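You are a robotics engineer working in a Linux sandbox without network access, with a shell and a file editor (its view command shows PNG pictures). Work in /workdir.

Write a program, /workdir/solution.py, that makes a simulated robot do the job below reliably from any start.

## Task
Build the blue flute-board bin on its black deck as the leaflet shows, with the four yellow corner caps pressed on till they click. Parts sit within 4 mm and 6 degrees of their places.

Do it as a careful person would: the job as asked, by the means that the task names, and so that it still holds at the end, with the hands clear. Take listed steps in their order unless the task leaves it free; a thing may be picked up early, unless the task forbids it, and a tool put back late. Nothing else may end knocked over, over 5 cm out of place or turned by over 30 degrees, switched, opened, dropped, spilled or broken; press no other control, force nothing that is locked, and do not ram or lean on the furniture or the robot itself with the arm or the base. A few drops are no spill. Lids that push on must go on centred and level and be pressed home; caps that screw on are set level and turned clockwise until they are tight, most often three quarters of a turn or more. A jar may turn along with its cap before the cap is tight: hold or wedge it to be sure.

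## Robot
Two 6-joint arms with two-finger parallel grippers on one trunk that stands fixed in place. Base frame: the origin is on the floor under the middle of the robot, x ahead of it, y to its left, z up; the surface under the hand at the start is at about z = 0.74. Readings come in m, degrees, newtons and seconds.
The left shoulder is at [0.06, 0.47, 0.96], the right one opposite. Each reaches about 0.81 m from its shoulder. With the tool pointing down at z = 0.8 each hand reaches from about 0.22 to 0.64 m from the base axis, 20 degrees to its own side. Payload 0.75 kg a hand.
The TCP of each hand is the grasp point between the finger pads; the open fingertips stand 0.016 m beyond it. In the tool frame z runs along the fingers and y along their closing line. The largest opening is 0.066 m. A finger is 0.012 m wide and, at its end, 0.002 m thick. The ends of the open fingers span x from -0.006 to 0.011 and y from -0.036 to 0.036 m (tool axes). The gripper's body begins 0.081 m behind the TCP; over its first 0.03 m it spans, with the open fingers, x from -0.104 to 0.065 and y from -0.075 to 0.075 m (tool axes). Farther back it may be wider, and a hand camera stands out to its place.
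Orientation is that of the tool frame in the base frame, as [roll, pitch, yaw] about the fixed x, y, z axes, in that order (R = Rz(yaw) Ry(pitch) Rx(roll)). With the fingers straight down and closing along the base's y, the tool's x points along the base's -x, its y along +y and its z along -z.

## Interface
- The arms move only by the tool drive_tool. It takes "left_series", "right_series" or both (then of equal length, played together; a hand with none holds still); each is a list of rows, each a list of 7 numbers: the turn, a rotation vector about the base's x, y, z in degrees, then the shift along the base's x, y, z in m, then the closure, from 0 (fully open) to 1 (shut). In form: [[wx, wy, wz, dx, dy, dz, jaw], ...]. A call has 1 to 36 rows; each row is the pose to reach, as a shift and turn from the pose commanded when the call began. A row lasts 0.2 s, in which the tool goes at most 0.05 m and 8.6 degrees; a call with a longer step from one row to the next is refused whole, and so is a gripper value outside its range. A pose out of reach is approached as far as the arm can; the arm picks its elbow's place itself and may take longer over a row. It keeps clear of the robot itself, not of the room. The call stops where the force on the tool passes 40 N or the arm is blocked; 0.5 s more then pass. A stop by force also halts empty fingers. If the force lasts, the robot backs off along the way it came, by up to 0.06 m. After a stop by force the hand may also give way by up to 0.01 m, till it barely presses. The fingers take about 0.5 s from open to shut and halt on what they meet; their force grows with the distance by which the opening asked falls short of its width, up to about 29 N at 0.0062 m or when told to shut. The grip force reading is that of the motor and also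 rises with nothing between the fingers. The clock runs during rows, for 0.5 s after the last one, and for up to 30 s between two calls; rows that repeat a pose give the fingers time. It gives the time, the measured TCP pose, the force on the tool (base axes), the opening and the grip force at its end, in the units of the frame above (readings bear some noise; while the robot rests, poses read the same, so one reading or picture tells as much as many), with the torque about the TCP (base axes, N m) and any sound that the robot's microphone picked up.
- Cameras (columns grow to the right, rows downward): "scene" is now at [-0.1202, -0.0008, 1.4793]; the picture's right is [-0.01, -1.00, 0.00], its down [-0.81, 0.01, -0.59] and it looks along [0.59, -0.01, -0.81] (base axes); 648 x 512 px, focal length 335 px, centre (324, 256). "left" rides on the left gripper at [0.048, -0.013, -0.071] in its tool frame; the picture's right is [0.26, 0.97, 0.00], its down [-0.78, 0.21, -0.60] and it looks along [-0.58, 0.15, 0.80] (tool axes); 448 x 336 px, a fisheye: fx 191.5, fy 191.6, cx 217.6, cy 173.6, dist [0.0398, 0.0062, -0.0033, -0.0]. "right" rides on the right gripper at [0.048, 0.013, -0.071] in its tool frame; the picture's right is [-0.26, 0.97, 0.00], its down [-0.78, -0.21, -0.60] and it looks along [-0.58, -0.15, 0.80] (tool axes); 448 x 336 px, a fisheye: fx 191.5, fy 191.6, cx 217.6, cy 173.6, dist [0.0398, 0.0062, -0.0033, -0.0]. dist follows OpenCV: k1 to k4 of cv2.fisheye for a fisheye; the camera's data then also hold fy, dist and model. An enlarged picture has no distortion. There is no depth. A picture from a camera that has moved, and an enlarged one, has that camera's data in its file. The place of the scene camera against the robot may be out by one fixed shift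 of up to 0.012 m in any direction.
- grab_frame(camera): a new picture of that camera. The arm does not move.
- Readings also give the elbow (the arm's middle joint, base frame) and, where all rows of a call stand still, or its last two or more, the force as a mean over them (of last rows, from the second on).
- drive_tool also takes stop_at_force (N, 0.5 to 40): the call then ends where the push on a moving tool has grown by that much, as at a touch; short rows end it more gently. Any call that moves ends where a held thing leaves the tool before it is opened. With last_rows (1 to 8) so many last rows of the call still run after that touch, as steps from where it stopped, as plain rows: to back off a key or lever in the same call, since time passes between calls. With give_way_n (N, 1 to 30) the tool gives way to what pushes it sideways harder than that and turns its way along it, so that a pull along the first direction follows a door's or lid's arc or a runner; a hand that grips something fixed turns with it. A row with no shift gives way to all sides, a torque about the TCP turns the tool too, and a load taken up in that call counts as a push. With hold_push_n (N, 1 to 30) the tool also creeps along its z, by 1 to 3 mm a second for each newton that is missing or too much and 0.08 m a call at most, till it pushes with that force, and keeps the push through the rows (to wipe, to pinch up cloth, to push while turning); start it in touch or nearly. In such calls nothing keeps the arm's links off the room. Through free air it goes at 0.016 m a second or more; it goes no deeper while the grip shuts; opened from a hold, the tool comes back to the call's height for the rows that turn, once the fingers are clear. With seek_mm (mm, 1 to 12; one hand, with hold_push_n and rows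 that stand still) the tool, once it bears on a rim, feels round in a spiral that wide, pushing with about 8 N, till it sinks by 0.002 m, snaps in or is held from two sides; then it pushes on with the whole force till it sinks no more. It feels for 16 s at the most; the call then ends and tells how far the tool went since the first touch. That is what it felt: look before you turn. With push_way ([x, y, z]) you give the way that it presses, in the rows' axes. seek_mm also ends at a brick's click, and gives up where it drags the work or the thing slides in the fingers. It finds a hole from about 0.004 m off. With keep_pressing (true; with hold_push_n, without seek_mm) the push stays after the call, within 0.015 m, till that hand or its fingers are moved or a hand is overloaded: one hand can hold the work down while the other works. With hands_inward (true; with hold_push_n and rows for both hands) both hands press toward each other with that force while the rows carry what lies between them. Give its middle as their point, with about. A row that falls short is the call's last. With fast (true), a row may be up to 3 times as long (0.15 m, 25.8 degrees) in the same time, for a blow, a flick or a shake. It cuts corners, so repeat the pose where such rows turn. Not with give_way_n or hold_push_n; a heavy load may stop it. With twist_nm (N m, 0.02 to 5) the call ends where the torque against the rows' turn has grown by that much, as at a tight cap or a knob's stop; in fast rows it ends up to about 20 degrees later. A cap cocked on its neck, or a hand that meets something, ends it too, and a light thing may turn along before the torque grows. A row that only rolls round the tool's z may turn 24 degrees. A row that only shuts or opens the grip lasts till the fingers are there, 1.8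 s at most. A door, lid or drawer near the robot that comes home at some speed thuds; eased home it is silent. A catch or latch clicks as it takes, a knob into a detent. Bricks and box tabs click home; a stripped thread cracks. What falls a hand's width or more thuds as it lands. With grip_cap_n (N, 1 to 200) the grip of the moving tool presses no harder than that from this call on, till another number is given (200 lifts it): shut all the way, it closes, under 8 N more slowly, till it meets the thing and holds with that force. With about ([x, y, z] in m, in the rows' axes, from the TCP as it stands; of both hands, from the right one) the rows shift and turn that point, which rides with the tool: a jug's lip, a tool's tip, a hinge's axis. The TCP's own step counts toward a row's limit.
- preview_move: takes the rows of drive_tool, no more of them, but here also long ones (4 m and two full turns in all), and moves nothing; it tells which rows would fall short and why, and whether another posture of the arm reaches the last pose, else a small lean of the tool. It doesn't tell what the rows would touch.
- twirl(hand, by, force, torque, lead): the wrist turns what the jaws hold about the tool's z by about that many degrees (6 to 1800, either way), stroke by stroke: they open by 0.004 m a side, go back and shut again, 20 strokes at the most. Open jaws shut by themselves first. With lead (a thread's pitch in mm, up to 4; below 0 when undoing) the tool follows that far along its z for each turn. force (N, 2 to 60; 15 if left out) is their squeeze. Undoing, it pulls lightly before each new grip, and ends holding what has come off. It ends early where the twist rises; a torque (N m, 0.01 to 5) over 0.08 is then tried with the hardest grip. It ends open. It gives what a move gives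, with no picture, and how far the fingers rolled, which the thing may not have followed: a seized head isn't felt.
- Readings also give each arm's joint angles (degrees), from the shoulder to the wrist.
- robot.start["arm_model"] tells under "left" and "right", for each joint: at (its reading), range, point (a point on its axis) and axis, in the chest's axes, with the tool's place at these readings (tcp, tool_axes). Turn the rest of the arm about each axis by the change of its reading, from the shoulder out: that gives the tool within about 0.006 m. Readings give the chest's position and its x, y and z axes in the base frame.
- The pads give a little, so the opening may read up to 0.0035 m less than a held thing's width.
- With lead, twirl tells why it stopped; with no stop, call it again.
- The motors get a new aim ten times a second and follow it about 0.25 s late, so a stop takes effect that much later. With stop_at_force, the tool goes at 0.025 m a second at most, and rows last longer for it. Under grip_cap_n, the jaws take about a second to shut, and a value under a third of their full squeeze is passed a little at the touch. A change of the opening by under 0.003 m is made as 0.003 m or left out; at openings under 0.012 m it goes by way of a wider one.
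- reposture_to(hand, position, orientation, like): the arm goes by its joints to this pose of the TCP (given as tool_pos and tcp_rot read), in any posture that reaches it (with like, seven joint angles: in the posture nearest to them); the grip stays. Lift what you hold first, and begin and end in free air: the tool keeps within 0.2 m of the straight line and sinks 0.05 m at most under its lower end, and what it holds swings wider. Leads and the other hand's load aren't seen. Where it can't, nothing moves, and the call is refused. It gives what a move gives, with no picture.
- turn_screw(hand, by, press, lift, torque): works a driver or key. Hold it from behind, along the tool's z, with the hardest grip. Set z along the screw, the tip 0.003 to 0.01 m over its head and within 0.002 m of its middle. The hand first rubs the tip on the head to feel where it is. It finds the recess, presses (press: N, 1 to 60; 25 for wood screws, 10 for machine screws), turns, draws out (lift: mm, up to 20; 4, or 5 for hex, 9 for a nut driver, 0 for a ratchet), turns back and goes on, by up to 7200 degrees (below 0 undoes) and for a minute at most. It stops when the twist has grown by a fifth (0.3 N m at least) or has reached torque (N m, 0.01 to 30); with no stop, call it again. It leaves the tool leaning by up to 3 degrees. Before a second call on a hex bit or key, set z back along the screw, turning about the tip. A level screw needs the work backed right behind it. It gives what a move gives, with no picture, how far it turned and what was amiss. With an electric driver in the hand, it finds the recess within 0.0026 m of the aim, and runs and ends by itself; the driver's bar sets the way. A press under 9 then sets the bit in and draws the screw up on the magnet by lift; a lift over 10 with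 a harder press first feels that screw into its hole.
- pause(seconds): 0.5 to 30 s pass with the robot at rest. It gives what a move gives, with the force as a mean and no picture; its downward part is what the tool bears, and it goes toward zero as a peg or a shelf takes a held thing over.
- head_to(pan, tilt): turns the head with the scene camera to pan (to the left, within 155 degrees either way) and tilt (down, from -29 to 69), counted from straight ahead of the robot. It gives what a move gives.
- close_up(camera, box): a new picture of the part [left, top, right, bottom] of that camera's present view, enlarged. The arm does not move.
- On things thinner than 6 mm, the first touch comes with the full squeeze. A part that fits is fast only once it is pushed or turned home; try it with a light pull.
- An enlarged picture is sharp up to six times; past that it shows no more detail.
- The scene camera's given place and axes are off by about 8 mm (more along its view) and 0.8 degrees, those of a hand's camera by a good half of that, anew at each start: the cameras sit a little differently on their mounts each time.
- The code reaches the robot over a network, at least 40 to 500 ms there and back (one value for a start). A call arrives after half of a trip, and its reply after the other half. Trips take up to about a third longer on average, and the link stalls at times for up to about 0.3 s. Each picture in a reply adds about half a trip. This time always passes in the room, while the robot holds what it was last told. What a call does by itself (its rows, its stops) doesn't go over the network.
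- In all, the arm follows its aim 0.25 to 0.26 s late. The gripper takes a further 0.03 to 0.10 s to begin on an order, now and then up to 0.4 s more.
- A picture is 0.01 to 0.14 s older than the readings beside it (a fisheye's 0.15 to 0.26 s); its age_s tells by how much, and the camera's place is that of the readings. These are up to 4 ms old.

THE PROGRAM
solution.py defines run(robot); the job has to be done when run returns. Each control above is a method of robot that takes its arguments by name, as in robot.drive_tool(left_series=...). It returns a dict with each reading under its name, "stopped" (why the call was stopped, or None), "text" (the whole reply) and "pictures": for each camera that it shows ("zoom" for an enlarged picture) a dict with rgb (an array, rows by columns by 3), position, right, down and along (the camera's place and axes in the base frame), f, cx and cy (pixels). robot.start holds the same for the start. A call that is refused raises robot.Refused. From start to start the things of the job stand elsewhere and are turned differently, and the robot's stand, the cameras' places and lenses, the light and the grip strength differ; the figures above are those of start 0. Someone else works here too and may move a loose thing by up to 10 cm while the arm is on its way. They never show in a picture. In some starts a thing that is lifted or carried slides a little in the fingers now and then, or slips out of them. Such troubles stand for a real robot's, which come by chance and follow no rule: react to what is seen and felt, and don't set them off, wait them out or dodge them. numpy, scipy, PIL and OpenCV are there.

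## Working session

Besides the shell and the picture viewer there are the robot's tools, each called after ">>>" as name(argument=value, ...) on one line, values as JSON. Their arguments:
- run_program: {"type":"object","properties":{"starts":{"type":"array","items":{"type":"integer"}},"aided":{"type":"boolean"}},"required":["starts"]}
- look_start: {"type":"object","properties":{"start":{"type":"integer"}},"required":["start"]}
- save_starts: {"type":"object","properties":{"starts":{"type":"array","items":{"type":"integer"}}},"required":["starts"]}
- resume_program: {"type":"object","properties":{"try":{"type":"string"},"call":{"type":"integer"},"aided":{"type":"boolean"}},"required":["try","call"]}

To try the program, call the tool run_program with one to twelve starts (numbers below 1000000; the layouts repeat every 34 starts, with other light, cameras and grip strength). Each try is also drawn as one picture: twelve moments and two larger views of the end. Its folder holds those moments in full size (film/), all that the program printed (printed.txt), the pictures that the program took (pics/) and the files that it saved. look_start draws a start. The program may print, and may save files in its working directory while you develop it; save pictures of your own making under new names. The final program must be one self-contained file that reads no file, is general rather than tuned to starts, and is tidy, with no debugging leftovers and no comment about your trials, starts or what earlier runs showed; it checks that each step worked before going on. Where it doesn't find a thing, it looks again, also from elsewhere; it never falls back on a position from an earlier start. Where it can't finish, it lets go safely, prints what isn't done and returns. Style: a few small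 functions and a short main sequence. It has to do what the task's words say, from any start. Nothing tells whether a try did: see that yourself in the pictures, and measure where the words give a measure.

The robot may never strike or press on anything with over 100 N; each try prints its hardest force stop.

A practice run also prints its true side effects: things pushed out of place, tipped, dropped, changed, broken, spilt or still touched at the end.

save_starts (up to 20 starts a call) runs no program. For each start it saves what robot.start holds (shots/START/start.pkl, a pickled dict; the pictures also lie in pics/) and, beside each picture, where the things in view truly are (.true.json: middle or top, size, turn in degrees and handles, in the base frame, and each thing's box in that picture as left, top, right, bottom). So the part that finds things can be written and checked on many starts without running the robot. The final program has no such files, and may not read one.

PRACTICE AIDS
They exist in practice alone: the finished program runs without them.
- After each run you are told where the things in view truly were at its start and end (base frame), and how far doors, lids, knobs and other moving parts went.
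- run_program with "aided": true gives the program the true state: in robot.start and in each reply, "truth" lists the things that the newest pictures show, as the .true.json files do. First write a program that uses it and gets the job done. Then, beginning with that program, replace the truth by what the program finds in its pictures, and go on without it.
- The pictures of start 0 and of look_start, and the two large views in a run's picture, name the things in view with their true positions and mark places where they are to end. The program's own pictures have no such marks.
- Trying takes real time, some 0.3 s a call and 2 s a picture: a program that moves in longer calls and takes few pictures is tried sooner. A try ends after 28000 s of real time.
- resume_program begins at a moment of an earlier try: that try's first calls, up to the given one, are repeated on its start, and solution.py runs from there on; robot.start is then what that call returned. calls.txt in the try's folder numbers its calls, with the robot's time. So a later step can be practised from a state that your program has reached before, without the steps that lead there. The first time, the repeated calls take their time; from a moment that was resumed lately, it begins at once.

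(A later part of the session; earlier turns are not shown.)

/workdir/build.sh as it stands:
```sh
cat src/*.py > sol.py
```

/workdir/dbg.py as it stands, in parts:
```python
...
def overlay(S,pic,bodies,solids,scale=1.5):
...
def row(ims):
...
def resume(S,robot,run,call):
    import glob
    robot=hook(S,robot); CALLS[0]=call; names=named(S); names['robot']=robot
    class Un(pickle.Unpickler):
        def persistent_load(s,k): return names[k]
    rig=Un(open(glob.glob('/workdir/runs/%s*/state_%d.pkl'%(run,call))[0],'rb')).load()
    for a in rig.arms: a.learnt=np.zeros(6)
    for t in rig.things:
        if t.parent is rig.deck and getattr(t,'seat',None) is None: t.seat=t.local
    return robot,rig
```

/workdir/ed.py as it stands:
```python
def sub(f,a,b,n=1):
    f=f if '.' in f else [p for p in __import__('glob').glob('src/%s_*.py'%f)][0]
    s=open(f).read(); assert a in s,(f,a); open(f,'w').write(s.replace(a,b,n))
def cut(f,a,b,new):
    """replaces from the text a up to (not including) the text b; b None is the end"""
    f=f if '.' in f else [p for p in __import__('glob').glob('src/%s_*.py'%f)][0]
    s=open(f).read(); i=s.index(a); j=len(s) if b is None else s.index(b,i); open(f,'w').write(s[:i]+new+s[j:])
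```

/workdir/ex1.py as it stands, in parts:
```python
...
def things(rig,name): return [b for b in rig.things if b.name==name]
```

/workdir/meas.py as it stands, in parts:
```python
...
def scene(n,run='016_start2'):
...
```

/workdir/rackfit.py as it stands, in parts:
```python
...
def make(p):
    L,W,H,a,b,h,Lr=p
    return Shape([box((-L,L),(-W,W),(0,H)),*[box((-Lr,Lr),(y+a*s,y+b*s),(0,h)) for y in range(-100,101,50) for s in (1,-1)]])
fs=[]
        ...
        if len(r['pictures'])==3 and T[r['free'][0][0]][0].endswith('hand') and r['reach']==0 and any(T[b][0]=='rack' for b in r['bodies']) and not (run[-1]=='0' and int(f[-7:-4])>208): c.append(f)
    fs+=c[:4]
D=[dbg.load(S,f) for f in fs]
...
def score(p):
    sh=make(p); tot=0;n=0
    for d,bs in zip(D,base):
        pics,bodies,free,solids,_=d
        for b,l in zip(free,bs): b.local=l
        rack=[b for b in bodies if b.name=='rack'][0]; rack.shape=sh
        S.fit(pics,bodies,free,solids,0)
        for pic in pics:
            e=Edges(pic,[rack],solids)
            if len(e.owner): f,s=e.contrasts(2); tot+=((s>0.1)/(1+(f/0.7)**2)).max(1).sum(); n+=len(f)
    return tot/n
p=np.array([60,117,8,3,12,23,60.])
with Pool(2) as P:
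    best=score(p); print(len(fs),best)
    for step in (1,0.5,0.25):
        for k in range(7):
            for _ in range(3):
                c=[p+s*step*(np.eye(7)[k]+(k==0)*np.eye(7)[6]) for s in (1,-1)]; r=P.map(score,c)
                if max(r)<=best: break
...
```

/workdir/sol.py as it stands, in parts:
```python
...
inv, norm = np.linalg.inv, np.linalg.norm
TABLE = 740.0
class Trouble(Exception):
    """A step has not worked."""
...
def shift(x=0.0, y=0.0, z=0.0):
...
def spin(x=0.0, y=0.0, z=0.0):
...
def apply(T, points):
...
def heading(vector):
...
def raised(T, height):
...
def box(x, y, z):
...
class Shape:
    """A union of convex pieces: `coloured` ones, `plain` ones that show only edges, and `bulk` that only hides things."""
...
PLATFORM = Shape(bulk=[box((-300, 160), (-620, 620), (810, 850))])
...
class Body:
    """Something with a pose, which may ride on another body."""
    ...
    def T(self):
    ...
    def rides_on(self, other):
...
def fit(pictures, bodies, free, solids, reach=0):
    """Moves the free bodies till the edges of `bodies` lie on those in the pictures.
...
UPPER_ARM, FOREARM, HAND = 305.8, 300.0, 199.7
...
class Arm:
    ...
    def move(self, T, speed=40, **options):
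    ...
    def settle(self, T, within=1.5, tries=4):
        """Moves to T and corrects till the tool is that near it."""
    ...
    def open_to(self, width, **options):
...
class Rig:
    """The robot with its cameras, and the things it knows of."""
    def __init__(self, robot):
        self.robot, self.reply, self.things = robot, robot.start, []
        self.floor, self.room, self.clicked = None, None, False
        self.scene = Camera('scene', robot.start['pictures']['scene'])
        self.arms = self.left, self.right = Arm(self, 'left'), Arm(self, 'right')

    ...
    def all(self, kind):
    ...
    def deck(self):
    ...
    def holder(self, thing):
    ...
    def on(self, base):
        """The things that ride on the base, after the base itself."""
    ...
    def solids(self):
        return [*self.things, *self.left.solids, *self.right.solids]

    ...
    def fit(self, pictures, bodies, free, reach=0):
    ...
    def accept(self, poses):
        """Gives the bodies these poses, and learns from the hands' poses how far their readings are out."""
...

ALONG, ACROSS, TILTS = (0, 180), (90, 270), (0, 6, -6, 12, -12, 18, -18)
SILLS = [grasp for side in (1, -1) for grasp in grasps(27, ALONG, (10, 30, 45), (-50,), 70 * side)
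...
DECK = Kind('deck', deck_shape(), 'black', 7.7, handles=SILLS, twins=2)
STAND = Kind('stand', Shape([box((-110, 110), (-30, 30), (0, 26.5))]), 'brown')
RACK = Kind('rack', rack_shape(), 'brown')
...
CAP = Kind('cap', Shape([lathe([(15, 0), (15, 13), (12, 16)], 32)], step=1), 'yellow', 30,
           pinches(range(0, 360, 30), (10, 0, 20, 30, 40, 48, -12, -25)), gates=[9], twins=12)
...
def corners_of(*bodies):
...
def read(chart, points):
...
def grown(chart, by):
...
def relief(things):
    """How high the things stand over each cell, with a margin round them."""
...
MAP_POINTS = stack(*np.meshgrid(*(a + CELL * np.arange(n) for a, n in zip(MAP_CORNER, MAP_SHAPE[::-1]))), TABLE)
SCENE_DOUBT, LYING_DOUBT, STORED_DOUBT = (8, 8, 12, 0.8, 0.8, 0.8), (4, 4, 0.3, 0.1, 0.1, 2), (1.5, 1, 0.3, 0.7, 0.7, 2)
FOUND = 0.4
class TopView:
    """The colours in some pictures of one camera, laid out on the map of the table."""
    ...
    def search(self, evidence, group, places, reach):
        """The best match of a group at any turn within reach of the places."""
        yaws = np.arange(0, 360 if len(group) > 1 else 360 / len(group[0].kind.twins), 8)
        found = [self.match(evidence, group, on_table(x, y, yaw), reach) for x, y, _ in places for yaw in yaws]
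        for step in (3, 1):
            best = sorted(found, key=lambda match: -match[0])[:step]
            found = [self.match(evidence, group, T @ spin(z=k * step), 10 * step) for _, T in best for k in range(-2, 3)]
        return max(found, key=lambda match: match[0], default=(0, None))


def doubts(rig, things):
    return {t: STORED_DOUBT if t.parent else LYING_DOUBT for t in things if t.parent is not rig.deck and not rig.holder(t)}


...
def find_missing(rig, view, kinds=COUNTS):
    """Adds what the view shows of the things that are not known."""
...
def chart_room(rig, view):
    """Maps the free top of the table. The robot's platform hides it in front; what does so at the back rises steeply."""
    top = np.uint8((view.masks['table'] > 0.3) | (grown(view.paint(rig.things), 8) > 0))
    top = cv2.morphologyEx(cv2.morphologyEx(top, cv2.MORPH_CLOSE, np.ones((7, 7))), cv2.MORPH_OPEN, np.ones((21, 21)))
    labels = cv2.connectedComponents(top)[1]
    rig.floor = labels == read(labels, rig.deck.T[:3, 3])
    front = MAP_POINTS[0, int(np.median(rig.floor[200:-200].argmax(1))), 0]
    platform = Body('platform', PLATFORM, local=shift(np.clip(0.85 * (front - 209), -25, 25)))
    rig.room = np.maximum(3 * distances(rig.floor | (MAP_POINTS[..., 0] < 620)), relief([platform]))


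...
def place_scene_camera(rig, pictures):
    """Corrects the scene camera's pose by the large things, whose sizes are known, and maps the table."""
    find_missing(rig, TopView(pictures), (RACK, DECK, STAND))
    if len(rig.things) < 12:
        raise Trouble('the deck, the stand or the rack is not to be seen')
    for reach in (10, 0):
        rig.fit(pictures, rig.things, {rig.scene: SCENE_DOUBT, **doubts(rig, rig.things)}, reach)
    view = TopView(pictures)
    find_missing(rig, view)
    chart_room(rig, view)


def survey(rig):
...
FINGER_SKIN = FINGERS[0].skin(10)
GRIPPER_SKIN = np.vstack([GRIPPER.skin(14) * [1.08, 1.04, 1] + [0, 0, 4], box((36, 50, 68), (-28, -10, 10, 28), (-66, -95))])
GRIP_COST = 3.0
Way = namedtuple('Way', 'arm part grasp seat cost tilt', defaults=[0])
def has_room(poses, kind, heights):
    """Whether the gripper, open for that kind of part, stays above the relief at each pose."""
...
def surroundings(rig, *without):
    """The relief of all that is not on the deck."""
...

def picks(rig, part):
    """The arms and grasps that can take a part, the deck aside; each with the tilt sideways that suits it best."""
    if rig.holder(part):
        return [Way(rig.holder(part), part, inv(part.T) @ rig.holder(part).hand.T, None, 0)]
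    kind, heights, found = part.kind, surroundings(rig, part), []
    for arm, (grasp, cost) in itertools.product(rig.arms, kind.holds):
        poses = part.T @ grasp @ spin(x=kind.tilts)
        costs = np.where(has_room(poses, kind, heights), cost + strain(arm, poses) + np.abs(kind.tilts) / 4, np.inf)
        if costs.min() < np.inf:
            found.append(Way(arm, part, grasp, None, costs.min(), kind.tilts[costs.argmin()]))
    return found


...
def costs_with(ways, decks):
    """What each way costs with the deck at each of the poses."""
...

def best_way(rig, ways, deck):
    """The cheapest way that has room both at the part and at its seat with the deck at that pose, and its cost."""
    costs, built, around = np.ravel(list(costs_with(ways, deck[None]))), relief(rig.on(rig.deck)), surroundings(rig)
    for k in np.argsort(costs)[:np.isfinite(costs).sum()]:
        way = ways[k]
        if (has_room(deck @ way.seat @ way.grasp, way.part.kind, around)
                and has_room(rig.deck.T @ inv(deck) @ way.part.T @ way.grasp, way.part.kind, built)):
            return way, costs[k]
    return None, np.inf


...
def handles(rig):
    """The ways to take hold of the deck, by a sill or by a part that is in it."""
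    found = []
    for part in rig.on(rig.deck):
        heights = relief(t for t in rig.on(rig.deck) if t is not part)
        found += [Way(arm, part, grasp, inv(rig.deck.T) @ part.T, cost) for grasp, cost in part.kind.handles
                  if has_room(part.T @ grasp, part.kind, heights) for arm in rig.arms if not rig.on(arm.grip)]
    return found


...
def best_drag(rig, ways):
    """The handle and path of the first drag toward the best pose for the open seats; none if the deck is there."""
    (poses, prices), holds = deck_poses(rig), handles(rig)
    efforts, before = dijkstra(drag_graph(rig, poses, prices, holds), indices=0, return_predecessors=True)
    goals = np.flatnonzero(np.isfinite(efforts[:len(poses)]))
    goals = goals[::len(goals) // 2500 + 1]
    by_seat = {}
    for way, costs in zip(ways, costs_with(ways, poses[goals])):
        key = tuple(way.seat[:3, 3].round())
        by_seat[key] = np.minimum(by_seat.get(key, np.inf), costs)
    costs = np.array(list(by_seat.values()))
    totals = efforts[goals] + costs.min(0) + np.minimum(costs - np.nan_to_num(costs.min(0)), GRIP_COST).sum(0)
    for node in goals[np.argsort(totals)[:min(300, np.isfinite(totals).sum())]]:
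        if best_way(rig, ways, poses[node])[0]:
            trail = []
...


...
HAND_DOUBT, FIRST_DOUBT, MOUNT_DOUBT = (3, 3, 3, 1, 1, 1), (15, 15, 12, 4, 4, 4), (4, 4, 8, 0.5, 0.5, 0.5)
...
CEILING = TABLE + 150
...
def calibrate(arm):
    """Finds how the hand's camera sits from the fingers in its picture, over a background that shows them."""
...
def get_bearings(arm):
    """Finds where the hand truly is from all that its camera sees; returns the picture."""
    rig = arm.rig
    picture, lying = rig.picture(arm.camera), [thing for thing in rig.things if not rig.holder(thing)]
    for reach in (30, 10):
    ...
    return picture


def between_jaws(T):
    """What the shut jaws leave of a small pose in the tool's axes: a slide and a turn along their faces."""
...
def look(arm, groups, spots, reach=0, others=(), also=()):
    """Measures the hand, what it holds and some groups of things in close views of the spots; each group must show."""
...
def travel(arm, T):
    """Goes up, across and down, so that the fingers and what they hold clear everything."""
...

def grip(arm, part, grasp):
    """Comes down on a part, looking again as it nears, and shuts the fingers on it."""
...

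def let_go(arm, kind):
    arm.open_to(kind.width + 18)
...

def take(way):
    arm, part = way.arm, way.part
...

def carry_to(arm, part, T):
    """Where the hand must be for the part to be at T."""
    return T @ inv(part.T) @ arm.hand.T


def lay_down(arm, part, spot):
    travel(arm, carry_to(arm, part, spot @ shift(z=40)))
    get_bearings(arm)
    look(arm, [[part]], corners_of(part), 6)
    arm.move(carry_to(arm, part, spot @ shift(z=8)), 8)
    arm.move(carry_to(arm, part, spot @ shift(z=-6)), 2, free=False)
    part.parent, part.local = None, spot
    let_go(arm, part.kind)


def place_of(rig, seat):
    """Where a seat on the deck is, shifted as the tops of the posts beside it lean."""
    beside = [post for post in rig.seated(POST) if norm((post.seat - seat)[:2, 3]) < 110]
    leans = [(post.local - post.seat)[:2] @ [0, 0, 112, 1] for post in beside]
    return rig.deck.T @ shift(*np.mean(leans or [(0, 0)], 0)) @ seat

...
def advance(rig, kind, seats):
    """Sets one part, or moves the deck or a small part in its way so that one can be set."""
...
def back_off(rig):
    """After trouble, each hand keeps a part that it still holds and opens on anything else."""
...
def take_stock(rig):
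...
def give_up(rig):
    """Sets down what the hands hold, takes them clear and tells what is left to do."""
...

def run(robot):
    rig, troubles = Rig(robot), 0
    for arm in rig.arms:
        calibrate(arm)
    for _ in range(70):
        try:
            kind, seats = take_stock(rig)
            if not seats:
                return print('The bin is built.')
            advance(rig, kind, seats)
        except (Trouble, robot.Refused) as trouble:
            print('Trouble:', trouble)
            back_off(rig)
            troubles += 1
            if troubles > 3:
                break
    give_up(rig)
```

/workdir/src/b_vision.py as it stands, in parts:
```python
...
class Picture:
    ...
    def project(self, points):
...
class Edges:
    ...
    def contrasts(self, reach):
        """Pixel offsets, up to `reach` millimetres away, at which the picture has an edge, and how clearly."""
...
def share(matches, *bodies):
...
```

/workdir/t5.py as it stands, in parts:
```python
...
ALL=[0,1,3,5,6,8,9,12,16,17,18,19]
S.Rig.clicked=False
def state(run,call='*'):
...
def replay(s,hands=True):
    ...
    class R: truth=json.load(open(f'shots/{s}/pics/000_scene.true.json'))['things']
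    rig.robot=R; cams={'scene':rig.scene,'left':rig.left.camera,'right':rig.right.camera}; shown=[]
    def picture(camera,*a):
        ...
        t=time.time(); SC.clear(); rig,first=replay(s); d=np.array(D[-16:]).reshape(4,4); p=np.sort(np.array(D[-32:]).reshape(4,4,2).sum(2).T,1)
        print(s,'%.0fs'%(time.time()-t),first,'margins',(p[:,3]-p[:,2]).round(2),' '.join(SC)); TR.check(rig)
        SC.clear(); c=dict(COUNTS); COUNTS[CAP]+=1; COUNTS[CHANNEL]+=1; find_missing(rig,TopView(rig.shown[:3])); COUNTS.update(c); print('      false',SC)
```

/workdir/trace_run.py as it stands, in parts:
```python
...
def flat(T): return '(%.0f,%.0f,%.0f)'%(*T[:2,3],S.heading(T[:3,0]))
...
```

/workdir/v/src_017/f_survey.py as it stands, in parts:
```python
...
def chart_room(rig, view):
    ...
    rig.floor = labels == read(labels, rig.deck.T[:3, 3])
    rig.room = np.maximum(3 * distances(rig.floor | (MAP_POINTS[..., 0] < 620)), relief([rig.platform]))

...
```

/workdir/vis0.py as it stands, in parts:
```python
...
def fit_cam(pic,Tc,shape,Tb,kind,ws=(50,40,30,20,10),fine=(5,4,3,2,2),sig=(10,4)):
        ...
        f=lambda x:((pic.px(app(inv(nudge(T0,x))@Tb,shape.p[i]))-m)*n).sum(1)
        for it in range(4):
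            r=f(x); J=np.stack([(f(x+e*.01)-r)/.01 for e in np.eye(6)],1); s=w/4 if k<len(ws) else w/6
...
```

View /workdir/v/m.png

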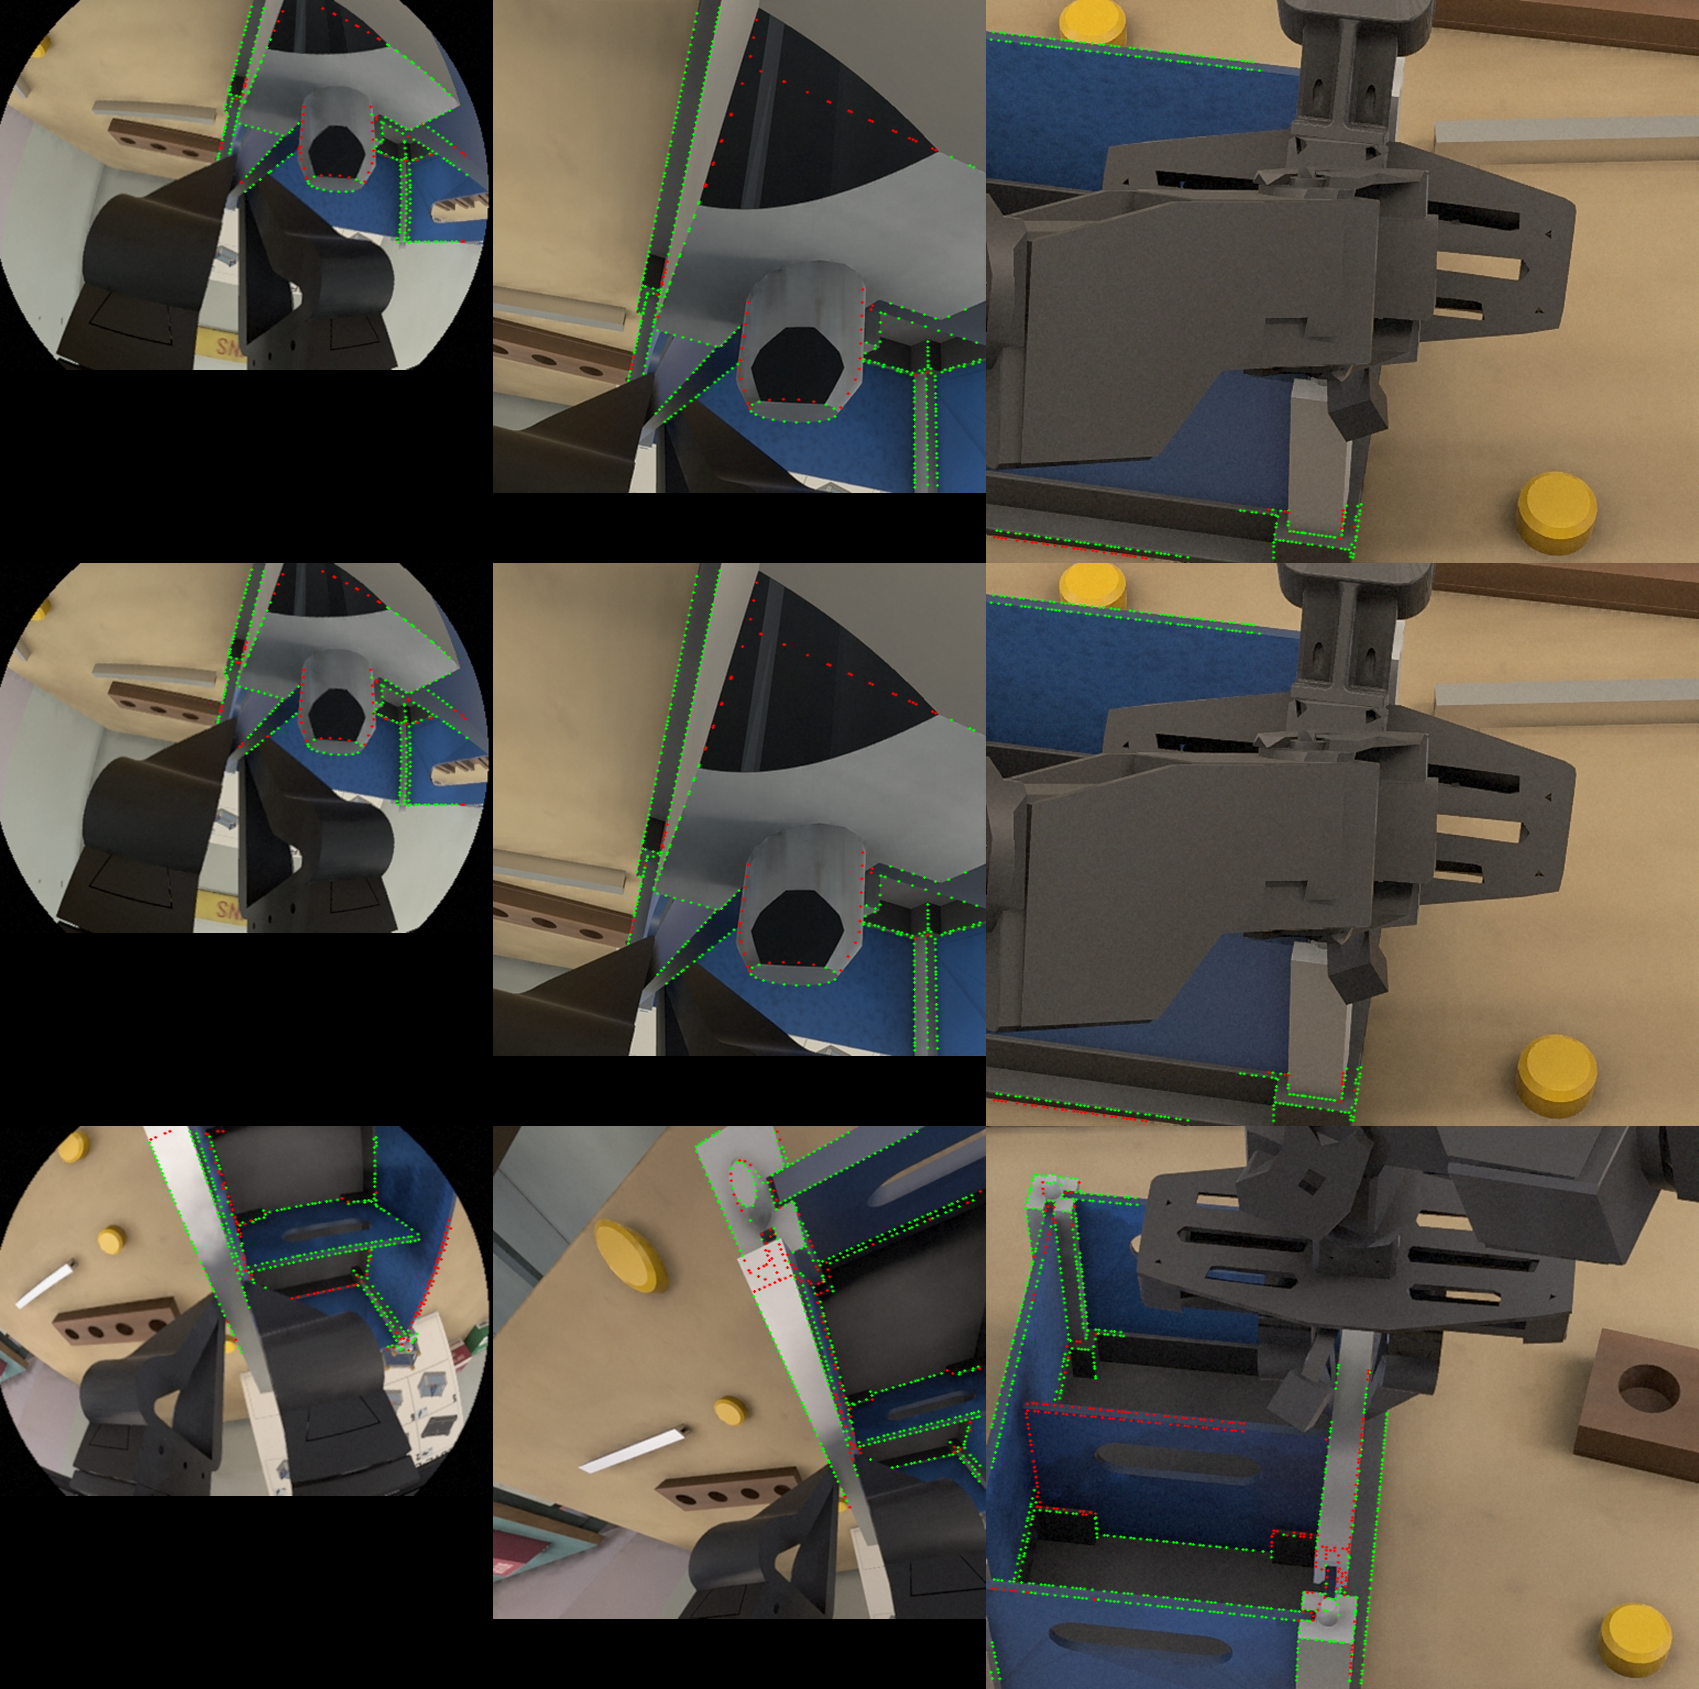

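```bash
cd /workdir && python3 - <<'E'
from ed import *
# 1 twins
sub('f',"""        \"\"\"The best match of a group at any turn within reach of the places.\"\"\"
        yaws = np.arange(0, 360 if len(group) > 1 else 360 / len(group[0].kind.twins), 8)
""","""        \"\"\"The best match of a group within reach of the places; of turns that look alike, the nearest to its own.\"\"\"
        half = 180 / len(group[0].kind.twins)
        yaws = heading(group[0].T[:3, 0]) + np.arange(-half, half, 8)
""")
# 2 bearings
cut('h',"    picture, lying = rig.picture(arm.camera), [thing","def between_jaws","""    picture, lying, tried = rig.picture(arm.camera), [thing for thing in rig.things if not rig.holder(thing)], []
    for arm.hand.local in (arm.hand.local, arm.reading):
        matches = [rig.fit([picture], lying, {arm.hand: FIRST_DOUBT}, reach) for reach in (30, 10)][-1]
        tried.append((share(matches, *lying), len(tried), arm.hand.local))
    rig.accept({arm.hand: max(tried)[2]})
    return picture


""")
# 4 tilts
sub('d',"(0, 6, -6, 12, -12, 18, -18)","(0, 6, -6, 12, -12, 18, -18, 26, -26)")
sub('g',"def picks(rig, part):",'''def tilted(grasp, angle, height):
    """A grasp, tilted sideways about the line along the part at that height."""
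    return shift(z=height) @ spin(x=angle) @ shift(z=-height) @ grasp


def picks(rig, part):''')
sub('g',"poses = part.T @ grasp @ spin(x=kind.tilts)","poses = part.T @ tilted(grasp, kind.tilts, grasp[2, 3])")
sub('g',"(-66, -95))","(-63, -95))")
cut('h',"def grip(arm, part, grasp):","def let_go",'''def grip(arm, part, grasp, tilt=0):
    """Comes down on a part, looking again as it nears, and shuts the fingers on it.

    Where the arm is too short to come straight, it comes with a tilt and tips the part toward itself on its foot.
    """
    rig, approach = arm.rig, tilted(grasp, tilt, grasp[2, 3])
    group = rig.on(rig.deck) if part.rides_on(rig.deck) else [part]
    near = [thing for thing in rig.things if thing not in group and norm((thing.T - part.T)[:2, 3]) < 250]
    spots = apply(part.T @ grasp, box((-45, 45), (-30, 30), (-15, 45)))
    arm.open_to(part.kind.width + 20)
    travel(arm, raised(shift(z=60) @ part.T @ approach, CEILING))
    get_bearings(arm)
    look(arm, [group], spots, 8, near)
    for height in (30, 0):
        arm.settle(shift(z=height) @ part.T @ approach, 1.5)
        look(arm, [group], spots, 5 * (height > 0), near)
    arm.settle(part.T @ tilted(grasp, tilt * HAND / (HAND + grasp[2, 3]), 0), 1)
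    arm.open_to(0)
    arm.grip.local = np.eye(4)
    if abs(arm.opening - part.kind.width + 1) > 2.5:
        raise Trouble(f'the {part.name} is not between the fingers')


''')
cut('h',"def take(way):","def lay_down",'''def carry_to(arm, part, T):
    """Where the hand must be for the part to be at T."""
    return T @ inv(part.T) @ arm.hand.T


def take(way):
    """Grips a part and draws it up. A loose one that is not found is forgotten, so that it is sought anew."""
    arm, part = way.arm, way.part
    try:
        grip(arm, part, way.grasp, way.tilt)
    except Trouble:
        if not part.parent:
            arm.rig.things.remove(part)
        raise
    part.parent, part.seat, part.local = arm.grip, None, between_jaws(inv(arm.hand.T) @ part.T @ way.grasp) @ inv(way.grasp)
    arm.move(carry_to(arm, part, part.T @ shift(z=45)), 8)
    look(arm, [[part]], corners_of(part), 6)


''')
sub('f',"""SCENE_DOUBT, LYING_DOUBT, STORED_DOUBT = (8, 8, 12, 0.8, 0.8, 0.8), (4, 4, 0.3, 0.1, 0.1, 2), (1.5, 1, 0.3, 0.7, 0.7, 2)""",
"""SCENE_DOUBT, LYING_DOUBT = (8, 8, 12, 0.8, 0.8, 0.8), (4, 4, 0.3, 0.1, 0.1, 2)
STORED_DOUBTS = {STAND: (1.5, 1, 0.3, 0.7, 0.7, 2), RACK: (1.5, 0.7, 0.3, 3, 0.4, 1)}""")
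sub('f',"""    return {t: STORED_DOUBT if t.parent else LYING_DOUBT for t in things if t.parent is not rig.deck and not rig.holder(t)}""",
"""    free = [thing for thing in things if thing.parent is not rig.deck and not rig.holder(thing)]
    return {thing: STORED_DOUBTS[thing.parent.kind] if thing.parent else LYING_DOUBT for thing in free}""")
# 5 covered handles
sub('g',"""        found += [Way(arm, part, grasp, inv(rig.deck.T) @ part.T, cost) for grasp, cost in part.kind.handles
                  if has_room(part.T @ grasp, part.kind, heights) for arm in rig.arms if not rig.on(arm.grip)]
""","""        for grasp, cost in part.kind.handles:
            tool = part.T @ grasp
            if has_room(tool, part.kind, heights) and read(heights, tool[:3, 3]) < tool[2, 3] - TABLE:
                found += [Way(arm, part, grasp, inv(rig.deck.T) @ part.T, cost) for arm in rig.arms if not rig.on(arm.grip)]
""")
# 6 margin
cut('g',"def best_way(","    for k in np.argsort(costs)[:np.isfinite(costs).sum()]:",'''def best_way(rig, ways, deck, margin=0):
    """The cheapest way that has room both at the part and at its seat with the deck at that pose, and its cost."""
    costs = np.ravel(list(costs_with(ways, deck[None])))
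    built, around = grown(relief(rig.on(rig.deck)), margin), grown(surroundings(rig), margin)
''')
sub('g',"if best_way(rig, ways, poses[node])[0]:","if best_way(rig, ways, poses[node], 10 * (node > 0))[0]:")
# 8 troubles
cut('i',"def run(robot):",None,'''def run(robot):
    rig, troubles = Rig(robot), 0
    for arm in rig.arms:
        calibrate(arm)
    for _ in range(80):
        try:
            kind, seats = take_stock(rig)
            if not seats:
                return print('The bin is built.')
            advance(rig, kind, seats)
            troubles = 0
        except (Trouble, robot.Refused) as trouble:
            print('Trouble:', trouble)
            back_off(rig)
            troubles += 1
            if troubles == 5:
                break
    give_up(rig)
''')
E
sh build.sh; rm -f v/rig*.pkl; (python3 t5.py 0 1 3 5 6 8 > v/a.txt 2>&1 &  python3 t5.py 9 12 16 17 18 19 > v/b.txt 2>&1; wait); cat v/a.txt v/b.txt
```

```text
0 11s [] margins [0.08 0.07 0.07 0.11] ra0.77 de0.94 st0.79 ca0.83 ca0.81 ca0.81 ca0.43 ch0.81 ch0.73
      false ['ca0.22', 'ch0.62']
1 12s ['cap'] margins [0.07 0.07 0.07 0.07] ra0.79 de0.93 st0.83 ca0.83 ca0.80 ca0.79 ca0.22 ch0.79 ch0.71 ca0.22 ca0.51
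      false ['ca0.22', 'ch0.35']
3 11s [] margins [0.06 0.07 0.06 0.07] ra0.78 de0.93 st0.82 ca0.84 ca0.82 ca0.79 ca0.79 ch0.74 ch0.69
      false ['ca0.22', 'ch0.41']
5 12s [] margins [0.06 0.06 0.09 0.07] ra0.74 de0.94 st0.82 ca0.85 ca0.82 ca0.81 ca0.83 ch0.79 ch0.73
      false ['ca0.23', 'ch0.26']
6 13s ['cap'] margins [0.07 0.07 0.07 0.06] ra0.62 de0.81 st0.81 ca0.84 ca0.79 ca0.79 ca0.23 ch0.81 ch0.61 ca0.23 ca0.75
      DIFFERS ['channel(285,-16,-2) e[31.0, -1.0, -0.0] a-0 tilt0']
      false ['ca0.22', 'ch0.30']
8 11s [] margins [0.07 0.07 0.07 0.07] ra0.76 de0.94 st0.84 ca0.84 ca0.82 ca0.82 ca0.83 ch0.83 ch0.77
      false ['ca0.22', 'ch0.44']
9 11s [] margins [0.07 0.07 0.07 0.07] ra0.76 de0.92 st0.84 ca0.83 ca0.80 ca0.81 ca0.76 ch0.80 ch0.72
      false ['ca0.21', 'ch0.15']
12 12s [] margins [0.07 0.07 0.06 0.07] ra0.77 de0.90 st0.79 ca0.84 ca0.82 ca0.81 ca0.82 ch0.78 ch0.79
      false ['ca0.22', 'ch0.32']
16 13s [] margins [0.06 0.06 0.07 0.07] ra0.79 de0.91 st0.76 ca0.84 ca0.81 ca0.82 ca0.64 ch0.80 ch0.78
      false ['ca0.22', 'ch0.36']
17 11s [] margins [0.07 0.07 0.07 0.06] ra0.78 de0.92 st0.80 ca0.85 ca0.85 ca0.84 ca0.47 ch0.82 ch0.57
      false ['ca0.22', 'ch0.36']
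18 18s ['cap'] margins [0.07 0.07 0.06 0.06] ra0.67 de0.86 st0.72 ca0.84 ca0.81 ca0.84 ca0.38 ch0.81 ch0.76 ca0.38 ca0.22 ca0.00 ca0.40 ca0.40
      false ['ca0.23', 'ch0.58']
19 12s [] margins [0.06 0.07 0.06 0.06] ra0.79 de0.91 st0.79 ca0.85 ca0.83 ca0.82 ca0.78 ch0.71 ch0.68
      false ['ca0.22', 'ch0.31']
```

```bash
cd /workdir && cat > t11.py <<'E'
from t5 import *
rig,_=replay(6); print([ (t.name,TR.flat(t.T)) for t in rig.things if not t.parent])
cv2.imwrite('v/m.png',dbg.row([dbg.overlay(S,p,rig.things,rig.solids(),1.3) for p in (rig.shown[1],rig.shown[-1])])[...,::-1])
E
python3 t11.py
```

```text
[('rack', '(317,416,-93)'), ('deck', '(294,147,83)'), ('stand', '(428,-233,106)'), ('cap', '(547,-170,14)'), ('cap', '(306,-163,5)'), ('cap', '(305,-74,-3)'), ('channel', '(246,-152,-83)'), ('channel', '(317,-28,-2)'), ('cap', '(214,-325,-14)')]
```

View /workdir/v/m.png

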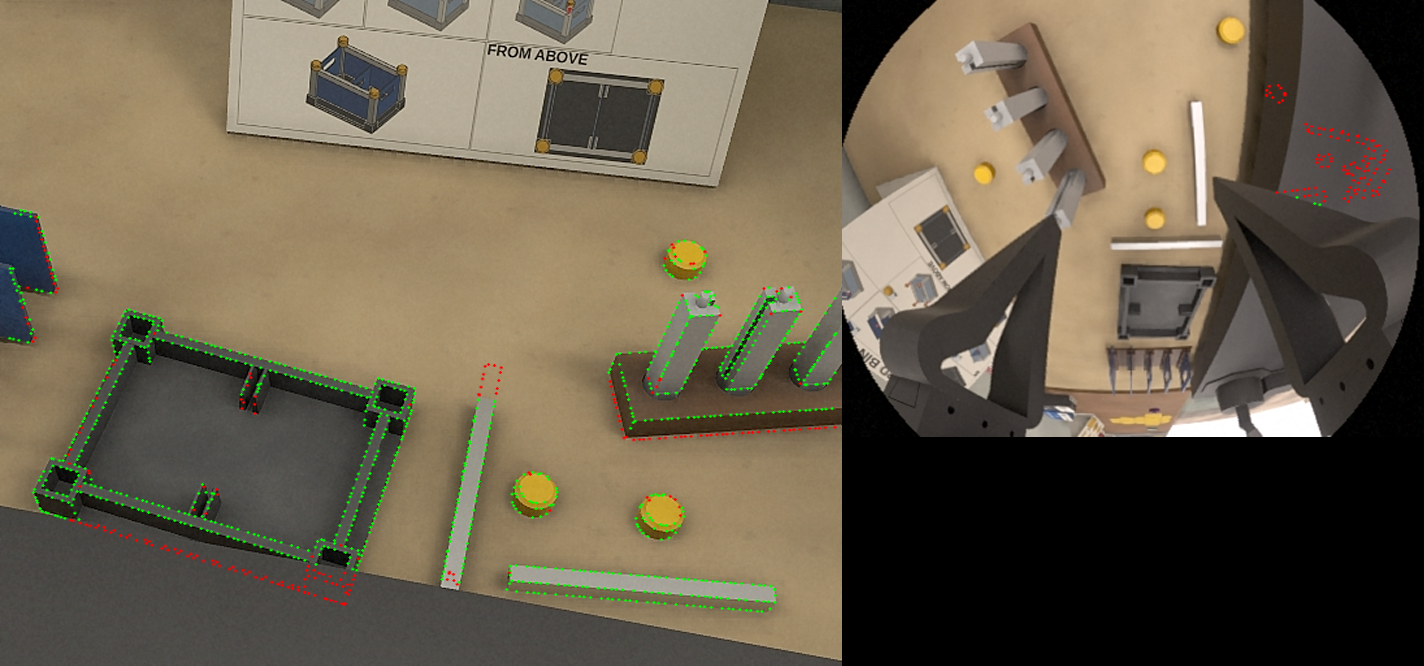

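```bash
cd /workdir && python3 - <<'E'
from ed import *
sub('c',"        self.floor, self.room, self.clicked = None, None, False\n","        self.floor, self.room, self.clicked = None, None, False\n        self.platform = Body('platform', PLATFORM, 'black')\n")
sub('c',"return [*self.things, *self.left.solids, *self.right.solids]","return [*self.things, self.platform, *self.left.solids, *self.right.solids]")
sub('f',"""    platform = Body('platform', PLATFORM, local=shift(np.clip(0.85 * (front - 209), -25, 25)))
""","""    rig.platform.local = shift(np.clip(0.85 * (front - 209), -25, 25))
""")
sub('f',"relief([platform])","relief([rig.platform])")
sub('f',"""    view = TopView(pictures)
    find_missing(rig, view)
    chart_room(rig, view)
""","""    view = TopView(pictures)
    chart_room(rig, view)
    find_missing(rig, view)
    chart_room(rig, view)
""")
sub('t5.py',"S.Rig.clicked=False","S.Rig.clicked=False; S.Rig.platform=Body('platform',PLATFORM,'black')")
sub('t5.py',"    rig.robot=R;","    rig.platform=Body('platform',PLATFORM,'black'); rig.robot=R;")
sub('t5.py',"print(s,'%.0fs'%(time.time()-t),first,","print(s,'%.0fs'%(time.time()-t),first,'platform %.0f'%rig.platform.local[0,3],")
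sub('dbg.py',"    for a in rig.arms: a.learnt=np.zeros(6)\n","    if not hasattr(rig,'platform'): rig.platform=S.Body('platform',S.PLATFORM,'black')\n")
sub('dbg.py',"""    for t in rig.things:
        if t.parent is rig.deck and getattr(t,'seat',None) is None: t.seat=t.local
""","")
E
sh build.sh; (python3 t5.py 0 1 3 5 6 8 > v/a.txt 2>&1 &  python3 t5.py 9 12 16 17 18 19 > v/b.txt 2>&1; wait); cat v/a.txt v/b.txt | grep -v false; python3 t11.py
```

```text
0 11s [] platform 14 margins [0.08 0.07 0.07 0.11] ra0.77 de0.94 st0.79 ca0.83 ca0.81 ca0.81 ca0.66 ch0.81 ch0.73
1 13s ['cap'] platform 1 margins [0.07 0.07 0.07 0.07] ra0.80 de0.93 st0.83 ca0.83 ca0.80 ca0.79 ca0.22 ch0.79 ch0.72 ca0.22 ca0.51
3 12s [] platform 14 margins [0.06 0.06 0.06 0.07] ra0.78 de0.93 st0.82 ca0.84 ca0.82 ca0.79 ca0.79 ch0.74 ch0.69
5 13s [] platform 25 margins [0.06 0.06 0.09 0.07] ra0.74 de0.94 st0.82 ca0.85 ca0.82 ca0.81 ca0.83 ch0.79 ch0.73
6 14s ['cap'] platform 13 margins [0.07 0.07 0.07 0.06] ra0.68 de0.89 st0.81 ca0.84 ca0.79 ca0.79 ca0.23 ch0.80 ch0.70 ca0.23 ca0.75
8 11s [] platform 6 margins [0.07 0.07 0.07 0.07] ra0.76 de0.94 st0.84 ca0.84 ca0.82 ca0.82 ca0.83 ch0.83 ch0.77
9 11s [] platform 13 margins [0.07 0.07 0.07 0.07] ra0.76 de0.92 st0.84 ca0.83 ca0.80 ca0.81 ca0.76 ch0.80 ch0.72
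12 13s [] platform 25 margins [0.07 0.07 0.06 0.07] ra0.77 de0.90 st0.79 ca0.84 ca0.82 ca0.81 ca0.82 ch0.78 ch0.79
16 14s [] platform 25 margins [0.06 0.06 0.07 0.07] ra0.79 de0.91 st0.76 ca0.84 ca0.81 ca0.82 ca0.64 ch0.80 ch0.78
17 12s [] platform 16 margins [0.07 0.07 0.07 0.06] ra0.78 de0.92 st0.80 ca0.85 ca0.85 ca0.84 ca0.73 ch0.82 ch0.57
18 19s ['cap'] platform 25 margins [0.07 0.07 0.06 0.06] ra0.67 de0.86 st0.72 ca0.84 ca0.81 ca0.84 ca0.38 ch0.81 ch0.76 ca0.38 ca0.22 ca0.00 ca0.40 ca0.40
19 13s [] platform 25 margins [0.06 0.07 0.06 0.06] ra0.79 de0.91 st0.79 ca0.85 ca0.83 ca0.82 ca0.78 ch0.71 ch0.68
[('rack', '(317,416,-93)'), ('deck', '(294,147,83)'), ('stand', '(428,-233,106)'), ('cap', '(547,-170,14)'), ('cap', '(306,-163,5)'), ('cap', '(305,-74,-3)'), ('channel', '(246,-152,-83)'), ('channel', '(286,-27,-2)'), ('cap', '(214,-325,-13)')]
```

View /workdir/v/m.png

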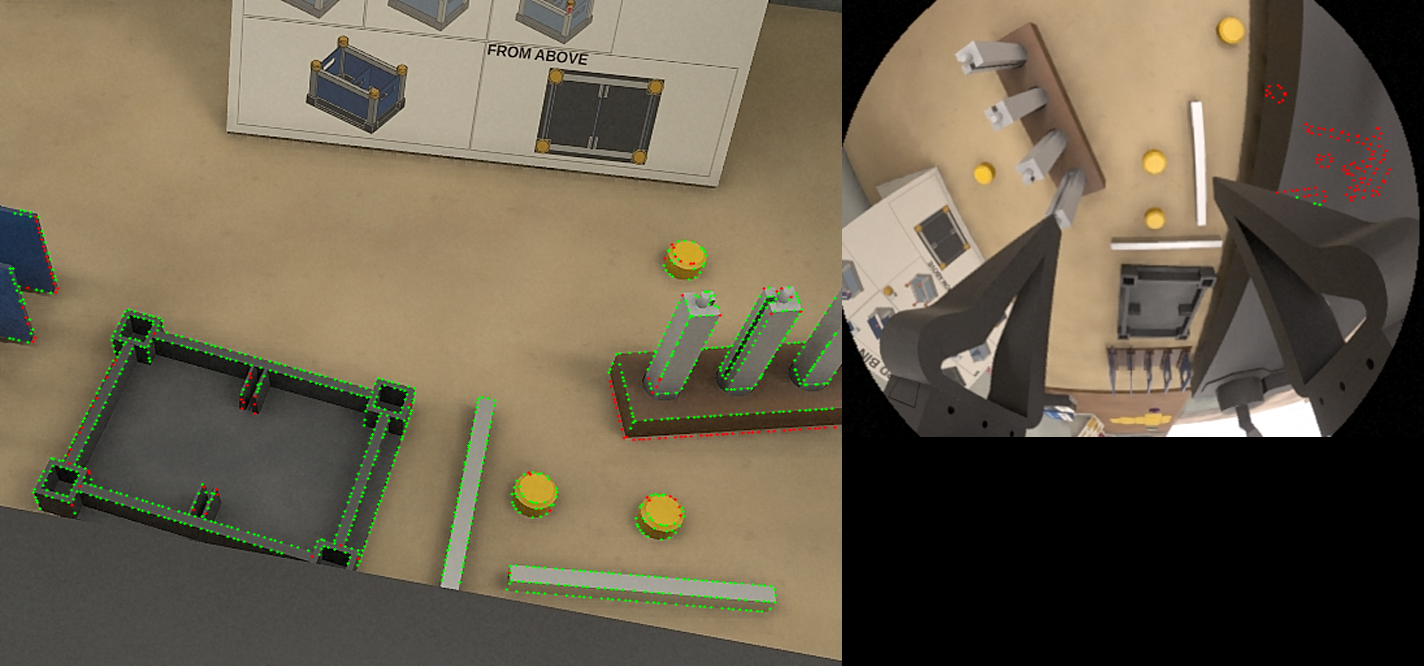

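```bash
cd /workdir && cat > t11.py <<'E'
from t5 import *
ims=[]
for s in (5,12,18):
    rig,_=replay(s); print(s,MAP_POINTS[0, int(np.median(rig.floor[200:-200].argmax(1))), 0],rig.scene.T[:3,3],rig.left.shoulder,[TR.flat(t.T) for t in rig.all(CAP)])
    p=rig.shown[1 if s!=18 else 2]; im=dbg.overlay(S,p,rig.things,rig.solids(),0.95)
    for q in p.project(apply(rig.platform.T,box((160,),range(-600,600,20),(850,)))): cv2.circle(im,tuple((q*.95).astype(int)),2,(255,255,0),-1)
    ims.append(im)
cv2.imwrite('v/m.png',dbg.row(ims)[...,::-1])
E
python3 t11.py
```

```text
5 302.0 [-109.4    27.31 1484.9 ] [ 59.8 470.  960. ] ['(659,141,6)', '(470,-357,-19)', '(477,-141,8)', '(471,-23,-16)']
12 272.0 [-136.66   16.62 1477.69] [ 60.  470.1 960. ] ['(503,-341,-6)', '(378,119,-14)', '(385,49,-1)', '(315,-33,6)']
18 300.0 [ -92.36  -10.7  1460.49] [ 59.8 470.  959.9] ['(557,-352,12)', '(494,-172,3)', '(487,-118,-10)', '(678,-171,-11)']
```

View /workdir/v/m.png

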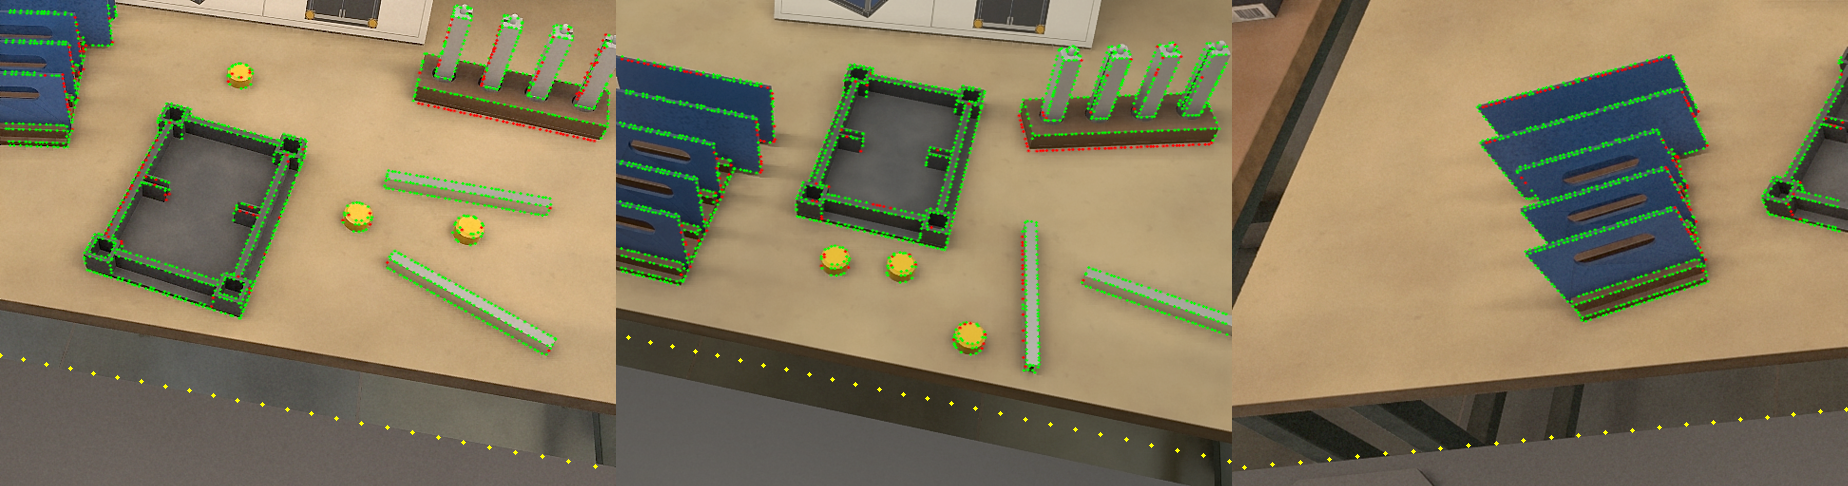

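```bash
cd /workdir && python3 - <<'E'
s=open('rackfit.py').read()
s=s.replace("L,W,H,a,b,h,Lr=p\n    return Shape([box((-L,L),(-W,W),(0,H)),*[box((-Lr,Lr),(y+a*s,y+b*s),(0,h)) for y in range(-100,101,50) for s in (1,-1)]])","L,W,H,z=p\n    return Shape([box((-L,L),(-W,W),(z,H))])")
s=s.replace("'rack'","'stand'").replace("[60,117,8,3,12,23,60.]","[110,30,26.5,0]").replace("range(7)","range(4)").replace("(np.eye(7)[k]+(k==0)*np.eye(7)[6])","np.eye(4)[k]").replace("fs+=c[:4]","fs+=c[:3]").replace("(1,0.5,0.25)","(2,1,0.5)").replace("e.contrasts(2)","e.contrasts(4)").replace("(f/0.7)","(f/1.2)")
open('standfit.py','w').write(s)
E
timeout 570 python3 standfit.py
```

```text
9 0.7943806922558416
2 [110.   30.   22.5   0. ] 0.8350900648163466
1 [110.   30.   23.5   0. ] 0.917863701551307
0.5 [110.5  30.   23.5   0. ] 0.9245182137874953
```

```bash
cd /workdir && python3 - <<'E'
from ed import *
sub('d',"(-110, 110), (-30, 30), (0, 26.5)","(-110, 110), (-30, 30), (0, 24)")
E
sh build.sh; rm -f v/rig*.pkl; (python3 t3.py 0 1 3 5 6 8 > v/a.txt 2>&1 &  python3 t3.py 9 12 16 17 18 19 > v/b.txt 2>&1; wait); cat v/a.txt v/b.txt
```

```text
0 20s n=19 Rpo10 [Lpo] Rpo30 Rpo30 [Rpo] Rpo45 Llo10 Llo10 Lsh10 [Llo] Lsh10 Ldi10 [Llo] Rch10 Rch10 Rca10 Rca10 Lca20 Rca48
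1 16s n=17 Rpo20 Rpo20 [Lpo] Rpo10 Rpo10 Llo10 Llo20 Lsh10 Lsh20 Ldi10 Rch10 [Lsh] Rch10 Rca10 Rca10 Lca0 Rca30
3 23s n=19 Rpo10 Rpo30 [Lpo] Rpo10 Rpo10 Llo10 [Llo] Llo10 Lsh10 [Llo] Lsh10 Ldi10 Rch20 Rch20 Lca10 Rca10 Lca48 [Lsh] Rca20
5 29s n=18 Rpo30 [Lpo] Rpo30 Rpo45 [Lpo] Rpo70 Llo10t6 Llo20t18 Lsh10 Lsh10 Ldi10 Rch40 Lch40t-6 Rca20 Rca40 [Lsh] Rca10 Lca48
6 10s n=17 Rpo10 Rpo10 [Lpo] Rpo10 Rpo10 Llo10 Llo10 Lsh10 Lsh10 Ldi10 Lch0 Rch40t-6 Lca10 Rca10 Lca30 [Lsh] Rca25
8 21s n=18 Rpo20 Rpo30 [Lpo] Rpo10 [Lpo] Rpo10 Llo10 Llo10 Lsh10 Lsh10 Ldi10 Rch30 Lch40 Rca10 Rca40 Rca48 [Lsh] Lca10
9 25s n=21 Rpo10 Rpo20 [Rpo] Rpo20 [Lde] Rpo20 [Lpo] Llo10 Llo10 Lsh10 [Llo] Lsh10 Ldi10 [Llo] Rch10 [Lsh] Rch10 Rca10 Rca30 Rca40 Lca40
12 27s n=21 Rpo30 [Lde] Rpo45 [Lpo] Rpo30 [Lpo] Rpo30 Llo10 [Lpo] Llo10 Lsh10 [Lsh] Lsh10 Ldi20 Lch20t-6 Rch40 Lca10 Lca20 Lca20 [Lsh] Rca10
16 24s n=21 Rpo30 [Lpo] Rpo30 [Lpo] Rpo30 Rpo30 Llo10 [Lpo] Llo10 Lsh10 Lsh10 Ldi10 Lch40 [Lsh] Lch10 Lca20 Lca20 [Lsh] Rca48 [Lsh] Lca30
17 9s n=13 Lpo20 Rpo30 [Lpo] Rpo30 [Lpo] Rpo30 Llo10 Llo10 Lsh10 Lsh10 Ldi10 Lch10 TROUBLE no channel can be taken[[611.0, -102.0]]
Traceback (most recent call last):
  File "/workdir/t3.py", line 30, in <module>
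    for s in map(int,sys.argv[1:]): dry(s)
                                    ~~~^^^
  File "/workdir/t3.py", line 25, in dry
    advance(rig,kind,seats)
    ~~~~~~~^^^^^^^^^^^^^^^^
  File "/workdir/sol.py", line 1325, in advance
    look_around(rig)
    ~~~~~~~~~~~^^^^^
  File "/workdir/sol.py", line 1164, in look_around
    arm.open_to(OPENING)
    ~~~~~~~~~~~^^^^^^^^^
  File "/workdir/sol.py", line 567, in open_to
    return self.rig.drive(**{self.side + '_series': [[0, 0, 0, 0, 0, 0, self.closure]] * 2}, **options)
           ~~~~~~~~~~~~~~^^^^^^^^^^^^^^^^^^^^^^^^^^^^^^^^^^^^^^^^^^^^^^^^^^^^^^^^^^^^^^^^^^^^^^^^^^^^^^
  File "/workdir/sol.py", line 587, in drive
    return self.take(self.robot.drive_tool(**arguments))
                     ^^^^^^^^^^^^^^^^^^^^^
AttributeError: 'NoneType' object has no attribute 'drive_tool'
```

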